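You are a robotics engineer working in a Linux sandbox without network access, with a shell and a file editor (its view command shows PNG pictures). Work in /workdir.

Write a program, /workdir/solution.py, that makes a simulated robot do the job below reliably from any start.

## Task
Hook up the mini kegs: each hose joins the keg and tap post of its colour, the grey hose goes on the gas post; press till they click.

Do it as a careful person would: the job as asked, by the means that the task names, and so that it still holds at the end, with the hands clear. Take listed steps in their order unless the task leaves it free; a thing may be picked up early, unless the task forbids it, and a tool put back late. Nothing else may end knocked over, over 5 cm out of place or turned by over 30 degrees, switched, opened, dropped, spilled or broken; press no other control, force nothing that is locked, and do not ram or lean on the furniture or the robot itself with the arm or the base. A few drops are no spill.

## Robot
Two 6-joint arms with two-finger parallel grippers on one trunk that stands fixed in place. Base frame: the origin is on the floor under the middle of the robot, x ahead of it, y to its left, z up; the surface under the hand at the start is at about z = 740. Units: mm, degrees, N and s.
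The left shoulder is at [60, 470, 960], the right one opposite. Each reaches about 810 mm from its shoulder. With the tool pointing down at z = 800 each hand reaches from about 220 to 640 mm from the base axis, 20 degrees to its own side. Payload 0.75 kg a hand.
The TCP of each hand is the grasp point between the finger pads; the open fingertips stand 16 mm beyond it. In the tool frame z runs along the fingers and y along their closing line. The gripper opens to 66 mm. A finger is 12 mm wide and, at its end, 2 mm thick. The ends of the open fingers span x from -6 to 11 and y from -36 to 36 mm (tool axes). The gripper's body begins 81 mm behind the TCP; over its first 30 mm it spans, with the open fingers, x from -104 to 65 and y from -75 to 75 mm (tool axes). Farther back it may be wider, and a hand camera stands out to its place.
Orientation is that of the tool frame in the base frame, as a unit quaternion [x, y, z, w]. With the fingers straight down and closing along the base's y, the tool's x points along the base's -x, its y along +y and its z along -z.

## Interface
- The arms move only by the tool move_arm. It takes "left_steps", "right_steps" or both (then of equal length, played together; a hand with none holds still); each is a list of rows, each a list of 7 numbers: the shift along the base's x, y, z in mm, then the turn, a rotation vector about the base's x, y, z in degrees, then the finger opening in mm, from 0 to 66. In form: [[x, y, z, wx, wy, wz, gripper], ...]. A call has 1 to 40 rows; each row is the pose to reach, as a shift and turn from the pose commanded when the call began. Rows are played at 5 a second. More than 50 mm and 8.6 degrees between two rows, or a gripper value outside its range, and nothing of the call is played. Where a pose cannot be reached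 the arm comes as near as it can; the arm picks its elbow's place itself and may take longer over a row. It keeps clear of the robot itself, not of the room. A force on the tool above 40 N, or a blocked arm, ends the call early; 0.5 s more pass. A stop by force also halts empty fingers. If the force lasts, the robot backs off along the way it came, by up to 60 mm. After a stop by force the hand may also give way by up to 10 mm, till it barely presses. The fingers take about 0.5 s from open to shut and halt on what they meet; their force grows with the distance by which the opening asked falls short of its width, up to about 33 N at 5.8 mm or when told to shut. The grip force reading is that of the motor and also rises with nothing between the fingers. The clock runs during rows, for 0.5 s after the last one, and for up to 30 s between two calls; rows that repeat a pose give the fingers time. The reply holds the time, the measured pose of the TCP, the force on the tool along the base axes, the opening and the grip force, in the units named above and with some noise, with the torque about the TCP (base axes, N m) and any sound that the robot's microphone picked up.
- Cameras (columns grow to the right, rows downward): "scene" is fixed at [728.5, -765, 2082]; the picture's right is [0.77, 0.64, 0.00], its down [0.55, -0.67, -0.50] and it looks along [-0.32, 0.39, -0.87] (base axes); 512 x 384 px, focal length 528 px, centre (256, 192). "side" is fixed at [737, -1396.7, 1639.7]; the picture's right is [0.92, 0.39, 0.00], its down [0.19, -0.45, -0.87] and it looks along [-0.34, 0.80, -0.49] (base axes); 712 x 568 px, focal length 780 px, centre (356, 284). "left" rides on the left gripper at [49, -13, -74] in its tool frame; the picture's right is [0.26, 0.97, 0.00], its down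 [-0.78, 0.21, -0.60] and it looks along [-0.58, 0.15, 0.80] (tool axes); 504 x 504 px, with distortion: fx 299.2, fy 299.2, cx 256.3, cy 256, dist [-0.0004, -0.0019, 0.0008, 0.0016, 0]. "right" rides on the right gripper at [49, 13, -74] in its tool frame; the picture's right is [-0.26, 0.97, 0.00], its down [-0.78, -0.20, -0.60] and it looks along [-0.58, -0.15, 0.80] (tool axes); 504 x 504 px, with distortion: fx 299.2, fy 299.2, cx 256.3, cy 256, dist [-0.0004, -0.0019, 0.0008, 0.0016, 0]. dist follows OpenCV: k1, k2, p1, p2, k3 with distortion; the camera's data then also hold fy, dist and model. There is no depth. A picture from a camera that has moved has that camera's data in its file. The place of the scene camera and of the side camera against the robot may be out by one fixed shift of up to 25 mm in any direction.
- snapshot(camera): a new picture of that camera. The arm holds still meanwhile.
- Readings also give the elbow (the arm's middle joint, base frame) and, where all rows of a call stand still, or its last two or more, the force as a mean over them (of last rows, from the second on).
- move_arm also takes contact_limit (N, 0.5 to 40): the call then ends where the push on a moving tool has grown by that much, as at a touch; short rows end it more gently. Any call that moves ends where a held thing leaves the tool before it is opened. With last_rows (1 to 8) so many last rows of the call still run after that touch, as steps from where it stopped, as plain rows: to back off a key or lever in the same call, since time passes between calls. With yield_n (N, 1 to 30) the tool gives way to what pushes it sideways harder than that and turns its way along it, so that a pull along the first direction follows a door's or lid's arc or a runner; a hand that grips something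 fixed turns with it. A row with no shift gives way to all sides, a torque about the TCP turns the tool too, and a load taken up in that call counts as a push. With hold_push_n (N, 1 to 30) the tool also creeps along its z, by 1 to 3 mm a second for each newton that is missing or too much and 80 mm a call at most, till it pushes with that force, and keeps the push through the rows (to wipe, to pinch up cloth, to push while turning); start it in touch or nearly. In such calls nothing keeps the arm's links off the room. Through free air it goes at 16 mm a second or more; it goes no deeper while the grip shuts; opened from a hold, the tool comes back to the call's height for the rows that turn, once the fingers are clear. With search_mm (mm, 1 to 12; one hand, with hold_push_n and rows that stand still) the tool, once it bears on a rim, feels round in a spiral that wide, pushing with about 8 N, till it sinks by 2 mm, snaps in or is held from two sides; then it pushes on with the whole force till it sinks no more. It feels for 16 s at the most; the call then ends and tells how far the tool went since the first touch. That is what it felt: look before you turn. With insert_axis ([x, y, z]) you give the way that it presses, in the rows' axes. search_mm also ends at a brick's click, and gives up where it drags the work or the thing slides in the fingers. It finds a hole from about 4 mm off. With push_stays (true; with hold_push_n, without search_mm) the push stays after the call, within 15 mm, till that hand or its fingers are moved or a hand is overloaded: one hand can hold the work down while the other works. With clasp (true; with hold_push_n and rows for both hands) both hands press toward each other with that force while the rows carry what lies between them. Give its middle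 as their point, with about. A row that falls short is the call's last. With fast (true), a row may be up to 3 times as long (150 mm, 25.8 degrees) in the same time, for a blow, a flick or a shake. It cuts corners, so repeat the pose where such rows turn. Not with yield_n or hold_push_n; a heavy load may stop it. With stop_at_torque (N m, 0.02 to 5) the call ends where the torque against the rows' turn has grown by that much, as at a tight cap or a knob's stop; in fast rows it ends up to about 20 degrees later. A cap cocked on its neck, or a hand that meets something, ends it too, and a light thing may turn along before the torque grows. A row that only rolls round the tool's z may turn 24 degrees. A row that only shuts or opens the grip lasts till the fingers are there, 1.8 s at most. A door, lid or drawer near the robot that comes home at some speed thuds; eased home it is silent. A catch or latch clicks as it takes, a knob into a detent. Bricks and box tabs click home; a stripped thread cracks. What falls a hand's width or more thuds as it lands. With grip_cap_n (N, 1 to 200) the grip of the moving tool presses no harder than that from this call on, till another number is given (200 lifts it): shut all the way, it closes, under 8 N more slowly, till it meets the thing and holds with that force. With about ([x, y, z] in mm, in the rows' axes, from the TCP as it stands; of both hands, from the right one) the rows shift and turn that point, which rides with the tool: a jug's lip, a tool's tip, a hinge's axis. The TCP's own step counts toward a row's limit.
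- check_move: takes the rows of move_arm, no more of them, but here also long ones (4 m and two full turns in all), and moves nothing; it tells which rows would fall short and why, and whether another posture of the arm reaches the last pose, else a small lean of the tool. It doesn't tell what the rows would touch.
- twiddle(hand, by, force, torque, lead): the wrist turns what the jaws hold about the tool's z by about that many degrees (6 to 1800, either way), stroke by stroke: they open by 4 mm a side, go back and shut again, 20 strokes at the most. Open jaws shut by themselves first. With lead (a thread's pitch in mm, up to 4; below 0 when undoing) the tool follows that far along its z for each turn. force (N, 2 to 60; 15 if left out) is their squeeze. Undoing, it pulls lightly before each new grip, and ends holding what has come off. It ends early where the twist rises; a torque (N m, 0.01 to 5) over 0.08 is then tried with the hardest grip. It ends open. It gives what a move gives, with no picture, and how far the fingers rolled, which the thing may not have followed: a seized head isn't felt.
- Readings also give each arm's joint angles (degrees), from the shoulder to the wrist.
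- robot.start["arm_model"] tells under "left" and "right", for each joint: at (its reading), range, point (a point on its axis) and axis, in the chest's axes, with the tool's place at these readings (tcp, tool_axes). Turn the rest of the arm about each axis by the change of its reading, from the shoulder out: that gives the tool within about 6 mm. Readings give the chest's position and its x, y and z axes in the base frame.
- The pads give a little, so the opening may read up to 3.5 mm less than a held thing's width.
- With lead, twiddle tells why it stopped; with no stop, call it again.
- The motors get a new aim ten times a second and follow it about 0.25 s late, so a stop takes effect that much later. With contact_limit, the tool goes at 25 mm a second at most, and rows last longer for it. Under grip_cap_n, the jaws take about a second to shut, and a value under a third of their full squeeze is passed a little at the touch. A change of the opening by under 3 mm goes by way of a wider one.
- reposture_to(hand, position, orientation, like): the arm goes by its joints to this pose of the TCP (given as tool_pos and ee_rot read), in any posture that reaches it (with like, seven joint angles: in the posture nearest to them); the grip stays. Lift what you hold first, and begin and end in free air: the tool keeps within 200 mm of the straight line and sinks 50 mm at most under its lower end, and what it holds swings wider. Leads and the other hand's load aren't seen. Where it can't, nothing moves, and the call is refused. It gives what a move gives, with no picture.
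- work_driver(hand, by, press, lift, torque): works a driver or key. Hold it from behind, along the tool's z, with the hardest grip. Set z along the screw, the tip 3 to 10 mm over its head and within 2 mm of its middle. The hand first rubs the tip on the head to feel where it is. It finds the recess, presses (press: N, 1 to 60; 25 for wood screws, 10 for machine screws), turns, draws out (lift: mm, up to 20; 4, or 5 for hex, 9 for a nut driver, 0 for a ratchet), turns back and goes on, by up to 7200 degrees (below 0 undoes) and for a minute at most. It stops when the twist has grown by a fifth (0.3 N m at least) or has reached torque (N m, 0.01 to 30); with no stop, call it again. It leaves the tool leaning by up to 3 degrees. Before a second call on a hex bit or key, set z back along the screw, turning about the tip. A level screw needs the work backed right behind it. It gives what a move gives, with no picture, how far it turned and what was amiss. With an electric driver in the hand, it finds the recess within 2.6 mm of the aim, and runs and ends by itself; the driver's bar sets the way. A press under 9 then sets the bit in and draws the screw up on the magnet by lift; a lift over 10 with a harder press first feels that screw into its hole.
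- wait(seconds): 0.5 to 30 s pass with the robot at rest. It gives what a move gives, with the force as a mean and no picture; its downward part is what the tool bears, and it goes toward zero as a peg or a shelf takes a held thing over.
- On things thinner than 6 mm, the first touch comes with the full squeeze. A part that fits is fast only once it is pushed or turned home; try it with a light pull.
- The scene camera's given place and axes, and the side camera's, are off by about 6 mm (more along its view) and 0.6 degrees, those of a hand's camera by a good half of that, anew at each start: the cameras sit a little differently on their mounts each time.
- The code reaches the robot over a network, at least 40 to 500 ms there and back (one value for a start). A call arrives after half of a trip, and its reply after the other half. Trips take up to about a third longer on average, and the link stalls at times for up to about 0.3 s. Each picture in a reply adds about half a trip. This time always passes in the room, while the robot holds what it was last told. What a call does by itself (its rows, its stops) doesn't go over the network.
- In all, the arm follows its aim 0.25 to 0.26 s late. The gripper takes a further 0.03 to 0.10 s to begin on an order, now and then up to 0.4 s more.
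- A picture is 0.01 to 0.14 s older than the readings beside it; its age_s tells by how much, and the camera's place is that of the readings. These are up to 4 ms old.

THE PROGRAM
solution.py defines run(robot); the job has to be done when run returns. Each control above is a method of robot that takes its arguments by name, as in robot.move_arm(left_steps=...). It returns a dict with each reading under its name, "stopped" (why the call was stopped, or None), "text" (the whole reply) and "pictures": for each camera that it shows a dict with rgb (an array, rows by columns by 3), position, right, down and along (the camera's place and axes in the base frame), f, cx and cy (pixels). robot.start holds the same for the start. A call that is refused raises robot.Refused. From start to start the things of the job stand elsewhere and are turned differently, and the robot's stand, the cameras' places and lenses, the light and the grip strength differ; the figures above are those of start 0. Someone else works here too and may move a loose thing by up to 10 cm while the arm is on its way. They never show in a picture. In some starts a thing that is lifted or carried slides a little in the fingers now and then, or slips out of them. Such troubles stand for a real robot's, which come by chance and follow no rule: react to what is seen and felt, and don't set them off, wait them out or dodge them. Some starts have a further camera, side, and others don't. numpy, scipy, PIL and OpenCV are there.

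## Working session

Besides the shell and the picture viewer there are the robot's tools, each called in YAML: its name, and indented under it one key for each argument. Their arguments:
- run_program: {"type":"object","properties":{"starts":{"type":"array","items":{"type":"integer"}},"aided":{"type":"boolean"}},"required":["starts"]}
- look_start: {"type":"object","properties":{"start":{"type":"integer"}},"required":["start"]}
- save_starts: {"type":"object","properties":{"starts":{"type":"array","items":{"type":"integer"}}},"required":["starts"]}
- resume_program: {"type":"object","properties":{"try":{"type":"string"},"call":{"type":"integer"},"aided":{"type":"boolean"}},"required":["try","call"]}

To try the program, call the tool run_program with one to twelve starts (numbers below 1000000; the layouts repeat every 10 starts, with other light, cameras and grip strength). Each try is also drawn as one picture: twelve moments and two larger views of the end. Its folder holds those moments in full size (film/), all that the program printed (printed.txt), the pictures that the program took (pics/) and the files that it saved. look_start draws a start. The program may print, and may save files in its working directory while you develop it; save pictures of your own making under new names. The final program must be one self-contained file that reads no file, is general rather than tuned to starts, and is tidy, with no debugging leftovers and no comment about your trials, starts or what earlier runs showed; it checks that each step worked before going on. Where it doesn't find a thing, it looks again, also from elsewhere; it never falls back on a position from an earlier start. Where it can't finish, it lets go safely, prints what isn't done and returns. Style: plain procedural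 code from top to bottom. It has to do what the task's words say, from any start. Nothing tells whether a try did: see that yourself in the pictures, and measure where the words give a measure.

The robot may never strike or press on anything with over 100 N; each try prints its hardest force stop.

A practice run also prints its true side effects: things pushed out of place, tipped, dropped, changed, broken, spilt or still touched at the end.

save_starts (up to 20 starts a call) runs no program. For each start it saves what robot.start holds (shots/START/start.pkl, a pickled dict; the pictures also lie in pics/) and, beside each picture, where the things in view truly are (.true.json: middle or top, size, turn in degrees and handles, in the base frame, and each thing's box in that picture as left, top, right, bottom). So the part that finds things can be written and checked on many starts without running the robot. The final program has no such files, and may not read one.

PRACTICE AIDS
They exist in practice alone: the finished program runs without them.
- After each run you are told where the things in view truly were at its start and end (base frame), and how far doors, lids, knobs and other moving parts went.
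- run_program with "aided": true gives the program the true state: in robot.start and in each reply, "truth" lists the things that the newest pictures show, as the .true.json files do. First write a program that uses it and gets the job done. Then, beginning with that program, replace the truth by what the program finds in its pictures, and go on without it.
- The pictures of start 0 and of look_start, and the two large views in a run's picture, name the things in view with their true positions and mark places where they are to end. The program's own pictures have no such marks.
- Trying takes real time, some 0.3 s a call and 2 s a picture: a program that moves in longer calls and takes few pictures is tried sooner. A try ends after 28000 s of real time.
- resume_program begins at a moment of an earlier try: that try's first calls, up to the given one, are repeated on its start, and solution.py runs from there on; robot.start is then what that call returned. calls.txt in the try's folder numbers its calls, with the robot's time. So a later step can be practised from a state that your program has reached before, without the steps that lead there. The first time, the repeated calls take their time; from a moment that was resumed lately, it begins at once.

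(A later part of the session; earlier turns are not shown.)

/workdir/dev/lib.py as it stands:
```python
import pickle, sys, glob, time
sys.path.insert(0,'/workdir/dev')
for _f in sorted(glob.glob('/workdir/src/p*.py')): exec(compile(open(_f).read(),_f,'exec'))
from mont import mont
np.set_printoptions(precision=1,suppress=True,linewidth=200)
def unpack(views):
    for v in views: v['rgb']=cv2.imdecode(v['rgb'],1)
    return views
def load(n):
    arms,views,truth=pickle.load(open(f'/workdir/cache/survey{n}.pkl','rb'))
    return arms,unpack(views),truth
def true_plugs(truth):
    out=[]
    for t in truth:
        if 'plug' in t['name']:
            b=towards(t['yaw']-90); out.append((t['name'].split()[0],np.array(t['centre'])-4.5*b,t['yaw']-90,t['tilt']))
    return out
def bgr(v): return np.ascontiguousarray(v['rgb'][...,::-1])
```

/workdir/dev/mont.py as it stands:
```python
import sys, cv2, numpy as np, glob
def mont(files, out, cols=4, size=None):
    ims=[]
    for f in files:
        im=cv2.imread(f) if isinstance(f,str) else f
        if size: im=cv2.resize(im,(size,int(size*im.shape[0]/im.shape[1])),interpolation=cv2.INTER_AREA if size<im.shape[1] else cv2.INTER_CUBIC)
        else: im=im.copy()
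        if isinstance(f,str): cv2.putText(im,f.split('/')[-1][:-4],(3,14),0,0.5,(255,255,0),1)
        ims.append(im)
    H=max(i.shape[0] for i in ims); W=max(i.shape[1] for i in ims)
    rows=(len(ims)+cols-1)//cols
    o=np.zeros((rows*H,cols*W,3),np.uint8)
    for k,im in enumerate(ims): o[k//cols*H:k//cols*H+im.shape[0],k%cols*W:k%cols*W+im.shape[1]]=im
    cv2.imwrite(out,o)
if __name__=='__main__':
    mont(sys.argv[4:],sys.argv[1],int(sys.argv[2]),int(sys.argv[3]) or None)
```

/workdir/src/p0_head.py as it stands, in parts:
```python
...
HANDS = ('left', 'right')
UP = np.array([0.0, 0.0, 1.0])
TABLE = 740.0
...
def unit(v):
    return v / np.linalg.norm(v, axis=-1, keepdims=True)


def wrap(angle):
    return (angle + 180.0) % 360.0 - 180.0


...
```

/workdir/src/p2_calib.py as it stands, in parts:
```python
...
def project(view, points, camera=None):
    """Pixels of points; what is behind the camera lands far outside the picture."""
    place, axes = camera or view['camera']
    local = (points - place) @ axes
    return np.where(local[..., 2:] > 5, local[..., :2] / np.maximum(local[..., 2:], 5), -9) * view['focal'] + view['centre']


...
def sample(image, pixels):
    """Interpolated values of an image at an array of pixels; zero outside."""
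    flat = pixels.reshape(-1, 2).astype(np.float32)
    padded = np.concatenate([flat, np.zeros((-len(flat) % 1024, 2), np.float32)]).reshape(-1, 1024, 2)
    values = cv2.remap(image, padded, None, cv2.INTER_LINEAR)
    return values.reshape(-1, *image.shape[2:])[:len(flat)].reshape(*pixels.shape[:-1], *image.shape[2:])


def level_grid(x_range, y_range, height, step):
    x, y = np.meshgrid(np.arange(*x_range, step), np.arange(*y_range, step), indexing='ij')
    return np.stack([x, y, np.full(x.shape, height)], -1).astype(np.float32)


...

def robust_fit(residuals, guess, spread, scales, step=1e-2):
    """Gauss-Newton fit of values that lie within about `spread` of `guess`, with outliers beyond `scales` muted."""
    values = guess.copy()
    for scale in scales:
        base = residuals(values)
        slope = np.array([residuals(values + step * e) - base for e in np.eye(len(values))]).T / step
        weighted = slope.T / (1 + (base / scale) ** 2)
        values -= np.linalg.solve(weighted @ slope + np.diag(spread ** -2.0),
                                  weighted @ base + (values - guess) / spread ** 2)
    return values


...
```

View /workdir/v/a.png

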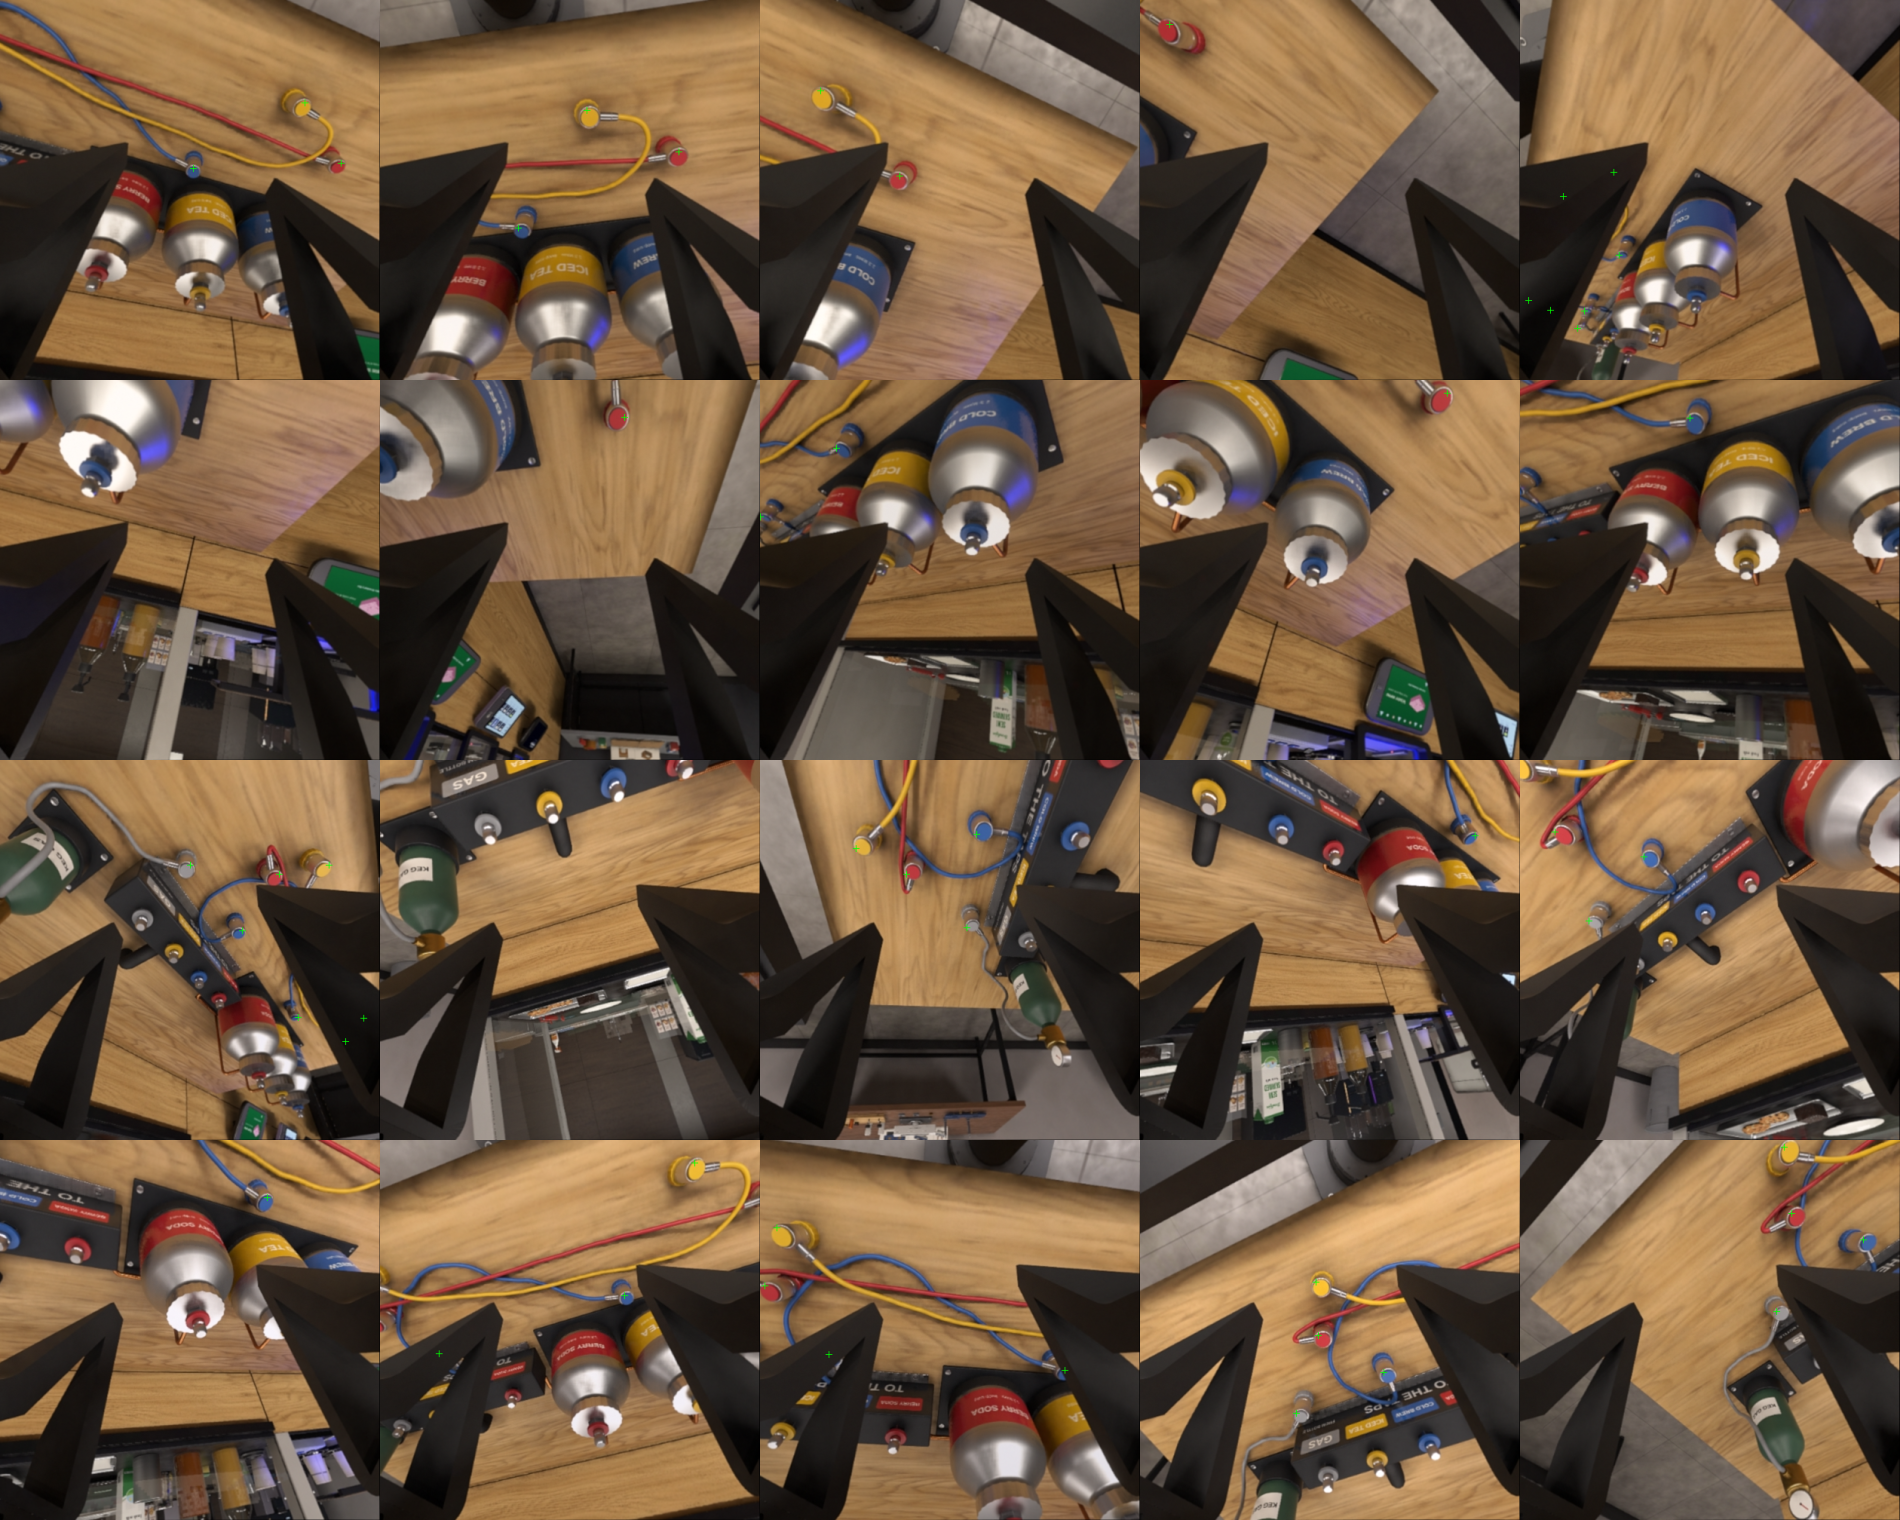

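```bash
cd /workdir; python3 - <<'EOF'
exec(open('dev/lib.py').read())
def hsv(c): return cv2.cvtColor(np.float32(c).reshape(1,1,3)/255,cv2.COLOR_RGB2HSV).ravel()*[1,100,100]
tiles=[]
for n in range(10):
    arms,views,truth=load(n)
    for h in HANDS:
        V=[v for v in views if v['hand']==h]; W=[]
        for v in V:
            g=level_grid((270,470),(-400,400),740,8.0).reshape(-1,3); u=project(v,g); ok=(u[:,0]>5)&(u[:,0]<498)&(u[:,1]>5)&(u[:,1]<170)
            if ok.sum()>60: W.append(np.median(sample(v['rgb'],u[ok]),0))
        W=np.array(W); w=np.median(W,0); s=''
        for col in ('red','yellow','blue','grey'):
            C=[]
            for c,p,b,t in true_plugs(truth):
                if c!=col: continue
                for v in V:
                    u=project(v,np.r_[p[:2],785])
                    if 10<u[0]<494 and 10<u[1]<175: C.append(sample(v['rgb'],u[None])[0])
            if C: s+=f' {col[0]} {hsv(np.median(C,0)).round()} {hsv(np.median(C,0)*[185,140,85]/w).round()}'
        print(n,h[0],w,W[:,1].min(),W[:,1].max(),s)
EOF
```

```text
0 l [178. 136.  96.] 92.0 163.0  r [357.  67.  77.] [ 2. 69. 80.] y [42. 80. 91.] [42. 83. 94.]
0 r [148. 108.  69.] 91.0 141.0  r [ 0. 69. 76.] [ 2. 69. 95.] y [41. 78. 93.] [ 43.  79. 116.] b [215.  53.  61.] [212.  52.  75.] g [34. 11. 67.] [53. 13. 83.]
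1 l [161. 125.  88.] 99.0 139.0  r [ 4. 21. 78.] [21. 34. 90.] y [29. 22. 73.] [36. 35. 84.] b [229.  29.  53.] [225.  16.  51.]
1 r [171. 134.  86.] 109.0 149.0  r [14. 55. 65.] [15. 59. 71.] y [43. 74. 87.] [42. 76. 94.] b [219.  50.  58.] [217.  46.  57.] g [30.  3. 60.] [34. 11. 64.]
2 l [179. 138.  91.] 122.0 149.0  y [43. 78. 94.] [42. 80. 97.] b [220.  62.  65.] [217.  58.  61.]
2 r [183. 151. 101.] 139.0 164.0  r [356.  68.  77.] [359.  71.  78.] y [46. 76. 94.] [41. 80. 95.] b [218.  63.  73.] [217.  56.  61.] g [215.   7.  71.] [29. 11. 67.]
3 l [162. 129.  86.] 104.0 134.0  r [355.  68.  69.] [359.  70.  78.] y [44. 79. 85.] [41. 82. 97.] b [218.  65.  66.] [216.  59.  66.]
3 r [162.5 126.   88. ] 112.0 152.0  r [356.  69.  68.] [360.  70.  77.] y [43. 76. 83.] [42. 80. 95.] b [219.  65.  63.] [214.  59.  60.] g [240.   5.  57.] [47. 11. 62.]
4 l [174. 139.  98.] 105.0 150.0  r [356.  70.  64.] [ 0. 72. 68.] y [42. 78. 75.] [40. 82. 79.] b [219.  64.  58.] [215.  56.  51.]
4 r [160. 123.  79.] 102.0 155.5  r [357.  69.  75.] [359.  70.  87.] y [43. 84. 82.] [42. 85. 94.] b [221.  61.  58.] [219.  59.  63.] g [320.   2.  61.] [33.  8. 71.]
5 l [164. 126.  84.] 109.0 139.0  r [357.  69.  68.] [360.  69.  77.] y [42. 81. 85.] [42. 83. 96.] b [220.  61.  62.] [216.  56.  62.]
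5 r [177. 138.  92.] 125.0 172.0  r [358.  70.  72.] [ 0. 71. 75.] y [41. 73. 91.] [40. 76. 96.] b [218.  64.  63.] [215.  59.  58.] g [300.   3.  54.] [30. 12. 57.]
6 l [158.  120.5  82. ] 104.0 149.5  r [360.  55.  56.] [ 4. 60. 65.] y [42. 80. 90.] [ 42.  82. 106.] b [219.  62.  57.] [214.  57.  59.]
6 r [153. 117.  75.] 98.0 132.0  r [350.  64.  55.] [352.  64.  67.] y [41. 68. 70.] [41. 70. 85.] b [223.  34.  48.] [221.  30.  55.] g [ 0.  4. 43.] [31. 10. 52.]
7 l [254. 194. 125.] 165.5 210.0  r [357.  68. 100.] [359.  68.  73.] y [ 57.  72. 100.] [56. 74. 73.] b [218.  55.  77.] [215.  52.  52.]
7 r [171.  132.5  89. ] 125.0 148.0  r [358.  65.  71.] [ 1. 67. 76.] y [39. 46. 66.] [39. 52. 71.] b [221.  59.  58.] [218.  53.  55.] g [347.   3.  60.] [37. 14. 65.]
8 l [174. 132.  83.] 103.0 145.0  r [359.  66.  67.] [ 1. 67. 71.] y [42. 79. 84.] [42. 80. 89.] b [221.  46.  45.] [219.  44.  46.]
8 r [180.  137.5  90. ] 124.0 170.0  r [ 0. 51. 70.] [ 4. 55. 72.] y [42. 61. 86.] [42. 64. 88.] b [216.  56.  58.] [213.  53.  55.] g [ 7.  7. 47.] [32. 14. 48.]
9 l [169. 127.  85.] 123.0 139.0  r [358.  64.  76.] [ 1. 66. 83.] y [43. 79. 87.] [44. 81. 96.] b [219.  63.  57.] [215.  60.  57.]
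9 r [159. 121.  79.] 102.0 141.0  r [358.  71.  69.] [360.  71.  80.] y [41. 81. 81.] [41. 83. 94.] b [219.  61.  58.] [217.  58.  62.] g [ 0.  4. 55.] [37. 11. 64.]
```

save_starts:
  starts: [20,21,22,23,24,25,26,27,28,29,30,31,32,33,34,35,36,37,38,39]

```text
shots/20: start.pkl, pics/000_scene.true.json, pics/000_right.true.json, pics/000_left.true.json, pics/000_side.true.json
shots/21: start.pkl, pics/000_scene.true.json, pics/000_right.true.json, pics/000_left.true.json, pics/000_side.true.json
shots/22: start.pkl, pics/000_scene.true.json, pics/000_right.true.json, pics/000_left.true.json, pics/000_side.true.json
shots/23: start.pkl, pics/000_scene.true.json, pics/000_right.true.json, pics/000_left.true.json, pics/000_side.true.json
shots/24: start.pkl, pics/000_scene.true.json, pics/000_right.true.json, pics/000_left.true.json, pics/000_side.true.json
shots/25: start.pkl, pics/000_scene.true.json, pics/000_right.true.json, pics/000_left.true.json, pics/000_side.true.json
shots/26: start.pkl, pics/000_scene.true.json, pics/000_right.true.json, pics/000_left.true.json, pics/000_side.true.json
shots/27: start.pkl, pics/000_scene.true.json, pics/000_right.true.json, pics/000_left.true.json, pics/000_side.true.json
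shots/28: start.pkl, pics/000_scene.true.json, pics/000_right.true.json, pics/000_left.true.json, pics/000_side.true.json
shots/29: start.pkl, pics/000_scene.true.json, pics/000_right.true.json, pics/000_left.true.json, pics/000_side.true.json
shots/30: start.pkl, pics/000_scene.true.json, pics/000_right.true.json, pics/000_left.true.json, pics/000_side.true.json
shots/31: start.pkl, pics/000_scene.true.json, pics/000_right.true.json, pics/000_left.true.json, pics/000_side.true.json
shots/32: start.pkl, pics/000_scene.true.json, pics/000_right.true.json, pics/000_left.true.json, pics/000_side.true.json
shots/33: start.pkl, pics/000_scene.true.json, pics/000_right.true.json, pics/000_left.true.json, pics/000_side.true.json
shots/34: start.pkl, pics/000_scene.true.json, pics/000_right.true.json, pics/000_left.true.json, pics/000_side.true.json
shots/35: start.pkl, pics/000_scene.true.json, pics/000_right.true.json, pics/000_left.true.json, pics/000_side.true.json
shots/36: start.pkl, pics/000_scene.true.json, pics/000_right.true.json, pics/000_left.true.json, pics/000_side.true.json
shots/37: start.pkl, pics/000_scene.true.json, pics/000_right.true.json, pics/000_left.true.json, pics/000_side.true.json
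shots/38: start.pkl, pics/000_scene.true.json, pics/000_right.true.json, pics/000_left.true.json, pics/000_side.true.json
shots/39: start.pkl, pics/000_scene.true.json, pics/000_right.true.json, pics/000_left.true.json, pics/000_side.true.json
```

```bash
cd /workdir; python3 - <<'EOF'
exec(open('dev/lib.py').read())
rows=[]
for n in range(40):
    st=pickle.load(open(f'shots/{n}/start.pkl','rb'))
    for h in HANDS:
        im=st['pictures'][h]['rgb']; w=np.median(im[60:170,100:400].reshape(-1,3),0)
        g=im[60:170,100:400].astype(np.float32).mean(2); noise=np.median(np.abs(g-cv2.GaussianBlur(g,(0,0),1)))
        rows.append((w[1],n,h,w,noise,im,'side' in st['pictures']))
rows.sort(key=lambda r:r[0])
print([(r[1],r[2][0],r[3].astype(int).tolist()) for r in rows[:5]+rows[-8:]])
rat=np.array([[r[3][0]/r[3][1],r[3][2]/r[3][1]] for r in rows]); print(np.percentile(rat,[0,10,50,90,100],axis=0).T*100); print(np.percentile([r[4] for r in rows],[0,10,50,90,100]), sum(r[6] for r in rows))
arms,views,truth=load(7)
sel=rows[:2]+rows[-3:]+[max(rows,key=lambda r:r[4]),min(rows,key=lambda r:r[4])]
mont([np.ascontiguousarray(r[5][...,::-1]) for r in sel]+[bgr(views[k]) for k in (2,14,18)],'v/a.png',5,400)
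EOF
```

```text
[(24, 'l', [78, 72, 75]), (21, 'r', [129, 99, 64]), (10, 'r', [133, 104, 70]), (37, 'r', [137, 105, 68]), (17, 'r', [139, 106, 63]), (39, 'r', [196, 148, 96]), (19, 'r', [187, 150, 100]), (26, 'l', [202, 151, 94]), (33, 'l', [192, 152, 99]), (19, 'l', [200, 156, 105]), (2, 'r', [202, 166, 113]), (7, 'l', [243, 181, 114]), (35, 'r', [226, 183, 125])]
[[108.3 125.2 130.3 134.8 145.2]
 [ 59.4  62.1  64.8  68.1 104.2]]
[0.5 0.7 0.8 1.  1.2] 80
```

View /workdir/v/a.png

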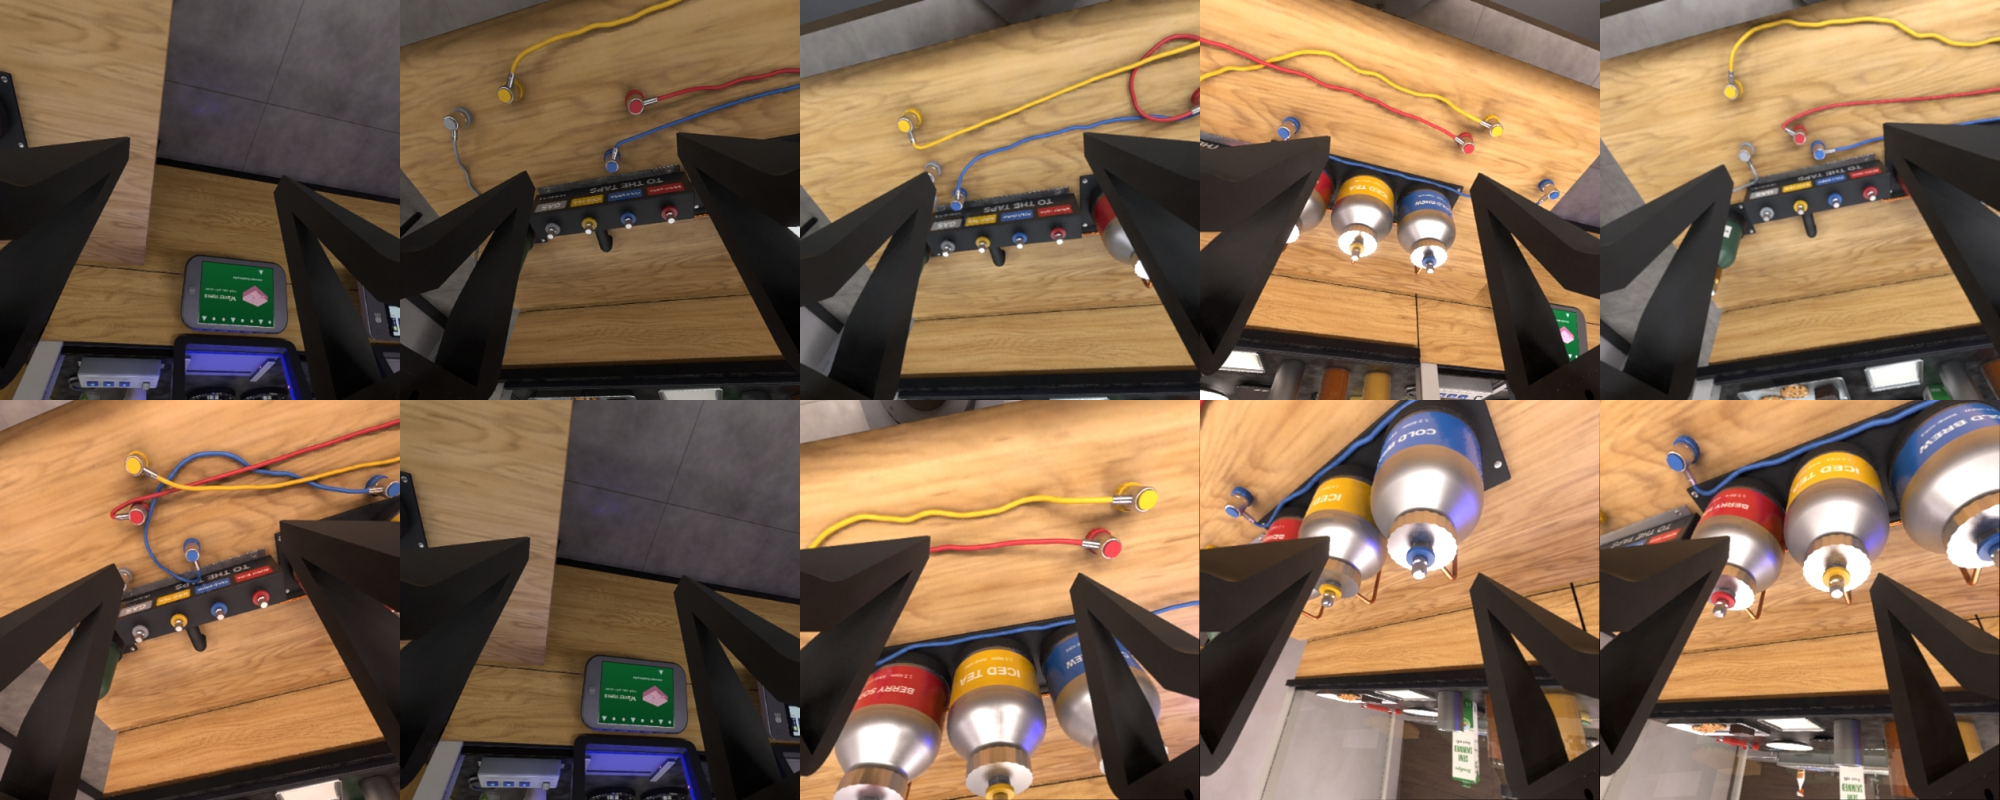

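```bash
cd /workdir; cat > src/p3_find.py <<'EOF'

# ---------------------------------------------------------------- finding posts and plugs

COLOURS = ('red', 'yellow', 'blue', 'grey')
# Parts as (foot, top, radius) along the axis: a plug from its mouth, a post from the top of its ring.
COLLAR, BODY, CAP = (0.0, 13.0, 14.2), (13.0, 42.5, 11.5), (42.5, 45.0, 9.0)
RING, NIPPLE = (-4.0, 0.0, 13.0), (0.0, 20.0, 6.6)
BARB_HEIGHT = 32.0


def ramp(value, low, high):
    return np.clip((value - low) / (high - low), 0, 1)


def finger_corners(side, opening):
    """Corners of one finger in the tool frame."""
    return np.array([(x * half, side * (opening / 2 + y * thick), z) for x in (-1, 1) for y in (0, 1)
                     for z, half, thick in ((16, 6, 3), (-48, 28, 23), (-58, 28, 23))])


def colour_maps(view):
    """How well each pixel fits each of the COLOURS, and whether it is clear of the fingers (last layer)."""
    if 'maps' not in view:
        rgb = cv2.GaussianBlur(view['rgb'].astype(np.float32), (0, 0), 0.6)
        hue, saturation, value = cv2.split(cv2.cvtColor(rgb / 255, cv2.COLOR_RGB2HSV))
        lit = ramp(value, 0.1, 0.2)
        red = ramp(np.abs(wrap(hue - 355)), 24, 14) * ramp(saturation, 0.2, 0.38) * lit
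        blue = ramp(np.abs(hue - 219), 26, 15) * ramp(saturation, 0.15, 0.32) * lit
        yellow = ramp(saturation + 0.012 * np.minimum(hue - 36, 12), 0.62, 0.74) * ramp(hue, 31, 36) * ramp(hue, 75, 65) * lit
        grey = ramp(saturation, 0.3, 0.16) * ramp(value, 0.26, 0.38) * (1 - blue) * (1 - red)
        clear = np.ones(hue.shape, np.uint8)
        for side in (-1, 1):
            corners = project(view, finger_corners(side, view['opening']) @ view['tool'][1].T + view['tool'][0])
            cv2.fillConvexPoly(clear, cv2.convexHull(corners.astype(np.int32)), 0)
        clear = cv2.erode(clear, np.ones((7, 7)), borderValue=0)
        view['maps'] = np.dstack([red, yellow, blue, grey]).astype(np.float32) * clear[..., None]
        view['clear'] = clear.astype(np.float32)
    return view['maps'], view['clear']


def annulus(inner, outer, step):
    reach = np.arange(-int(outer / step) - 1, int(outer / step) + 2) * step
    radius = np.hypot(*np.meshgrid(reach, reach))
    shape = ramp(outer - radius, -step / 2, step / 2) * ramp(radius - inner, -step / 2, step / 2)
    return (shape / shape.sum()).astype(np.float32)


def level_colours(views, grid):
    """Mean colour fit at the points of a level grid, over the views that look down on them."""
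    total, weights = 0.0, 0.15
    for view in views:
        maps, clear = colour_maps(view)
        pixels, sight = project(view, grid), view['camera'][0] - grid
        distance = np.linalg.norm(sight, axis=-1)
        weight = (ramp(sight[..., 2] / distance, 0.35, 0.8) * np.minimum(1, 280 / distance) ** 2).astype(np.float32)
        total = total + sample(maps, pixels) * weight[..., None]
        weights = weights + sample(clear, pixels) * weight
    return total / weights[..., None]


def round_spots(layers, inner, outer, step):
    """How much each place looks like a filled ring of these radii with nothing of its colour around it."""
    return (cv2.filter2D(layers, -1, annulus(inner, outer, step))
            - cv2.filter2D(layers, -1, annulus(outer + 2.5, outer + 7, step)))


def across(axis):
    first = unit(np.cross(axis, UP if abs(axis[2]) < 0.7 else [1.0, 0, 0]))
    return first, np.cross(axis, first)


def rims(place, axis, part, margin=0.0):
    """Points on both end circles of a cylindrical part."""
    first, second = across(axis)
    angles = np.linspace(0, 2 * np.pi, 60, endpoint=False)[:, None]
    circle = (part[2] + margin) * (np.cos(angles) * first + np.sin(angles) * second)
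    return np.concatenate([place + axis * part[0] + circle, place + axis * part[1] + circle])


def outline_edges(view, colour, place, axis, part, hiders, reach):
    """Outward normals of a coloured part's outline, and how far along each the picture has its edge."""
    angles = np.linspace(0, 2 * np.pi, 48, endpoint=False)
    normals = np.stack([np.cos(angles), np.sin(angles)], 1)
    corners = project(view, rims(place, axis, part))
    points = corners[np.argmax(normals @ corners.T, 1)]
    steps = np.arange(-reach - 3, reach + 3.1, 0.5)
    lines = points[:, None] + normals[:, None] * steps[:, None]
    maps, clear = colour_maps(view)
    usable = sample(clear, lines)[:, [len(steps) // 2 - 6, len(steps) // 2 + 6]].min(1) > 0.99
    for hider in hiders:
        hull = cv2.convexHull(project(view, hider).astype(np.float32))
        usable &= np.array([cv2.pointPolygonTest(hull, tuple(map(float, p)), False) < 0 for p in points])
    sideways = normals[:, None, ::-1] * [1, -1]
    profile = sum(sample(view['rgb'], lines + k * sideways).astype(float) for k in (-1, 0, 1)) / 3
    fit = sample(maps, lines)[..., COLOURS.index(colour)]
    slope = np.linalg.norm(profile[:, 8:-4] - profile[:, 4:-8], axis=2)
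    drop = np.maximum(fit[:, 1:-11], fit[:, 3:-9]) * (1.15 - np.minimum(fit[:, 11:-1], fit[:, 9:-3]))
    peak = np.zeros(slope.shape, bool)
    peak[:, 1:-1] = (slope[:, 1:-1] >= slope[:, :-2]) & (slope[:, 1:-1] > slope[:, 2:])
    merit = peak * np.minimum(slope, 45) * drop * np.exp(-0.5 * (steps[6:-6] / reach) ** 2)
    best, row = np.clip(np.argmax(merit, 1), 1, slope.shape[1] - 2), np.arange(len(points))
    before, at, after = slope[row, best - 1], slope[row, best], slope[row, best + 1]
    offset = steps[6:-6][best] + 0.25 * (before - after) / np.minimum(before - 2 * at + after, -1e-6)
    found = usable & (merit[row, best] > 5)
    return normals[found], (np.sum(normals * points, 1) + offset)[found], usable.sum()


def fit_outlines(views, colour, place, axis, parts, hiders, spread, reach=4.0):
    """Move and tip a round thing till the outlines of its coloured parts lie on the pictures' edges.

    `spread` says how far it may be off (three shifts, then the tilt), `hiders(place, axis, part)` gives the
    solids that may cover a part. Returns its place, its axis and the share of the visible outline that fits.
    """
    first, second = across(axis)
    spread = np.array([*spread, spread[3]], float)

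    def moved(values):
        return place + values[:3], unit(axis + np.radians(values[3]) * first + np.radians(values[4]) * second)

    values, edges = np.zeros(5), []

    def residuals(trial):
        return np.concatenate([np.zeros(1)] + [np.max(normals @ project(view, rims(*moved(trial), part)).T, 1) - seen
                                               for view, part, normals, seen, _ in edges])

    for width in (reach, reach / 2, 0.8, 0.5):
        now, edges = moved(values), []
        for view in views:
            scale = view['focal'][0] / np.linalg.norm(now[0] - view['camera'][0])
            edges += [(view, part, *outline_edges(view, colour, *now, part, hiders(*now, part), round(1.5 + width * scale)))
                      for part in parts]
        values = robust_fit(residuals, np.zeros(5), spread / 3, [2 + 2 * width, 1 + width, 0.5 + width / 2], values)
    visible = sum(edge[4] for edge in edges)
    return *moved(values), (np.sum(np.abs(residuals(values)) < 1.5) - 1) / max(visible, 20)


def seeing(views, point, farthest=420.0):
    """The views that show a point clear of the fingers, from near enough."""
    return [view for view in views if np.linalg.norm(view['camera'][0] - point) < farthest
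            and sample(colour_maps(view)[1], project(view, point[None]))[0] > 0.9]


def fit_post(views, colour, place, spread=(6, 6, 6), reach=4.0, covers=()):
    place, _, quality = fit_outlines(seeing(views, place), colour, place, UP, [RING],
                                     lambda p, a, part: [rims(p, a, NIPPLE, 1.0), *covers], (*spread, 1e-3), reach)
    return place, quality


def find_posts(views):
    """The top middle of each post's ring, by (kind, colour); the kegs' posts are the high ones."""
    heights = np.arange(TABLE + 58, TABLE + 200, 4.0)
    grids = np.array([level_grid((440, 660), (-560, 560), height, 2.5) for height in heights])
    spots = np.array([round_spots(level_colours(views, grid), 6, 13, 2.5) for grid in grids])
    high = grids[..., 2] > TABLE + 130
    posts = {}
    for index, colour in enumerate(COLOURS):
        zones = dict(keg=high, tap=~high)
        if colour == 'grey':
            taps = np.array([place for (kind, _), place in posts.items() if kind == 'tap'])
            if len(taps) < 2:
                break
            offsets, row = grids - taps.mean(0), np.linalg.svd(taps - taps.mean(0))[2][0]
            zones = dict(tap=(np.linalg.norm(np.cross(offsets, row), axis=-1) < 8) & (np.abs(offsets @ row) < 180))
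        for kind, zone in zones.items():
            best = np.unravel_index(np.argmax(spots[..., index] * zone), zone.shape)
            place, quality = fit_post(views, colour, grids[best].astype(float))
            if spots[best][index] > 0.12 and quality > 0.3:
                posts[kind, colour] = place
            print(kind, colour, place, spots[best][index].round(2), round(quality, 2))
    return posts

EOF
python3 - <<'EOF'
import re
s=open('src/p2_calib.py').read()
s=s.replace("def robust_fit(residuals, guess, spread, scales, step=1e-2):","def robust_fit(residuals, guess, spread, scales, begin=None, step=1e-2):").replace("    values = guess.copy()\n","    values = (guess if begin is None else begin).copy()\n")
open('src/p2_calib.py','w').write(s)
exec(open('dev/lib.py').read())
import io,contextlib
for n in range(10):
    arms,views,truth=load(n); t=time.time(); b=io.StringIO()
    with contextlib.redirect_stdout(b): posts=find_posts(views)
    print(n,round(time.time()-t,1),b.getvalue().replace('\n',' | ').replace('yellow','y').replace('red','r').replace('blue','b').replace('grey','g'))
EOF
```

```text
0 15.0 keg r [485.7 -42.4 918.2] 0.63 0.91 | tap r [ 483.  -172.7  823.4] 0.65 0.96 | keg y [485.6  88.5 918.5] 0.43 0.54 | tap y [ 481.4 -312.6  822.4] 0.59 0.88 | keg b [487.1 218.3 917.8] 0.61 0.91 | tap b [ 482.2 -242.6  823. ] 0.66 0.96 | tap g [ 480.7 -382.6  822.4] 0.73 0.99 | 
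1 14.8 keg r [520.8  11.  921.7] 0.63 0.72 | tap r [ 526.6 -115.4  821.9] 0.69 0.96 | keg y [524.  139.3 919.2] 0.37 0.62 | tap y [ 527.3 -255.4  822.3] 0.5 0.72 | keg b [525.3 269.2 918.6] 0.61 0.91 | tap b [ 527.1 -185.5  822.2] 0.67 0.91 | tap g [ 527.9 -325.4  822.7] 0.72 0.95 | 
2 15.4 keg r [530.6  60.7 918.5] 0.7 0.98 | tap r [531.3 -69.1 823.4] 0.66 0.98 | keg y [530.6 190.9 918.5] 0.44 0.55 | tap y [ 531.2 -209.2  823.5] 0.58 0.8 | keg b [530.6 321.3 918.7] 0.62 0.93 | tap b [ 531.4 -139.3  823.3] 0.61 0.95 | tap g [ 531.7 -279.4  823.6] 0.79 0.97 | 
3 14.9 keg r [535.  -45.6 917.3] 0.71 0.97 | tap r [ 533.1 -175.5  822.2] 0.69 0.94 | keg y [535.4  83.7 917.8] 0.35 0.43 | tap y [ 530.7 -315.3  821.8] 0.57 0.81 | keg b [538.  213.9 917.3] 0.63 0.92 | tap b [ 532.1 -245.4  822.1] 0.65 0.96 | tap g [ 529.7 -385.3  822.1] 0.71 0.95 | 
4 14.1 keg r [ 537.3 -139.6  918.9] 0.64 0.99 | tap r [ 537.5 -269.5  823.4] 0.7 0.97 | keg y [537.3  -9.4 919.4] 0.49 0.62 | tap y [ 537.9 -409.5  822.5] 0.62 0.87 | keg b [538.5 121.3 919.1] 0.68 0.98 | tap b [ 537.8 -339.4  823.1] 0.65 0.96 | tap g [ 538.1 -479.5  822.5] 0.76 0.99 | 
5 14.7 keg r [533.9 -40.9 915.7] 0.71 0.98 | tap r [ 532.6 -170.4  818.9] 0.68 0.93 | keg y [533.4  88.7 916.4] 0.57 0.92 | tap y [ 530.6 -309.8  820.7] 0.62 0.89 | keg b [534.4 218.8 916.3] 0.68 0.96 | tap b [ 531.2 -239.8  820.8] 0.67 0.91 | tap g [ 530.1 -379.9  820.8] 0.68 0.97 | 
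6 14.7 keg r [534.6  68.4 917.9] 0.7 0.98 | tap r [537.  -60.8 822.4] 0.68 0.96 | keg y [532.7 198.3 918. ] 0.39 0.53 | tap y [ 539.1 -200.9  822.7] 0.55 0.81 | keg b [530.6 328.4 918.1] 0.6 0.97 | tap b [ 538.4 -130.9  822.5] 0.65 0.96 | tap g [ 540.3 -271.   823.2] 0.67 1.0 | 
7 14.6 keg r [533.7 -48.  917.8] 0.73 0.96 | tap r [ 530.4 -178.   822.5] 0.68 0.94 | keg y [533.5  83.7 918.8] 0.41 0.63 | tap y [ 528.1 -318.   821.5] 0.57 0.85 | keg b [536.2 213.4 917.7] 0.62 0.95 | tap b [ 529.4 -248.1  821.9] 0.66 0.96 | tap g [ 527.  -388.   821.6] 0.65 0.98 | 
8 11.7 keg r [541.9 -36.2 918.3] 0.73 0.98 | tap r [ 542.7 -166.4  823.4] 0.65 0.98 | keg y [542.   92.8 918.1] 0.57 0.82 | tap y [ 542.9 -306.6  823.5] 0.61 0.88 | keg b [541.7 222.9 918.2] 0.69 0.95 | tap b [ 543.1 -236.5  823.7] 0.63 0.97 | tap g [ 543.  -376.8  824.2] 0.67 0.99 | 
9 10.7 keg r [532.6  59.5 917.8] 0.52 0.88 | tap r [532.  -70.9 822.6] 0.63 0.96 | keg y [533.2 188.7 917.6] 0.3 0.36 | tap y [ 530.8 -211.2  822.7] 0.54 0.85 | keg b [533.  319.5 918.3] 0.59 0.93 | tap b [ 531.5 -141.2  823.5] 0.59 0.93 | tap g [ 530.5 -281.2  823.2] 0.7 0.98 | 
```

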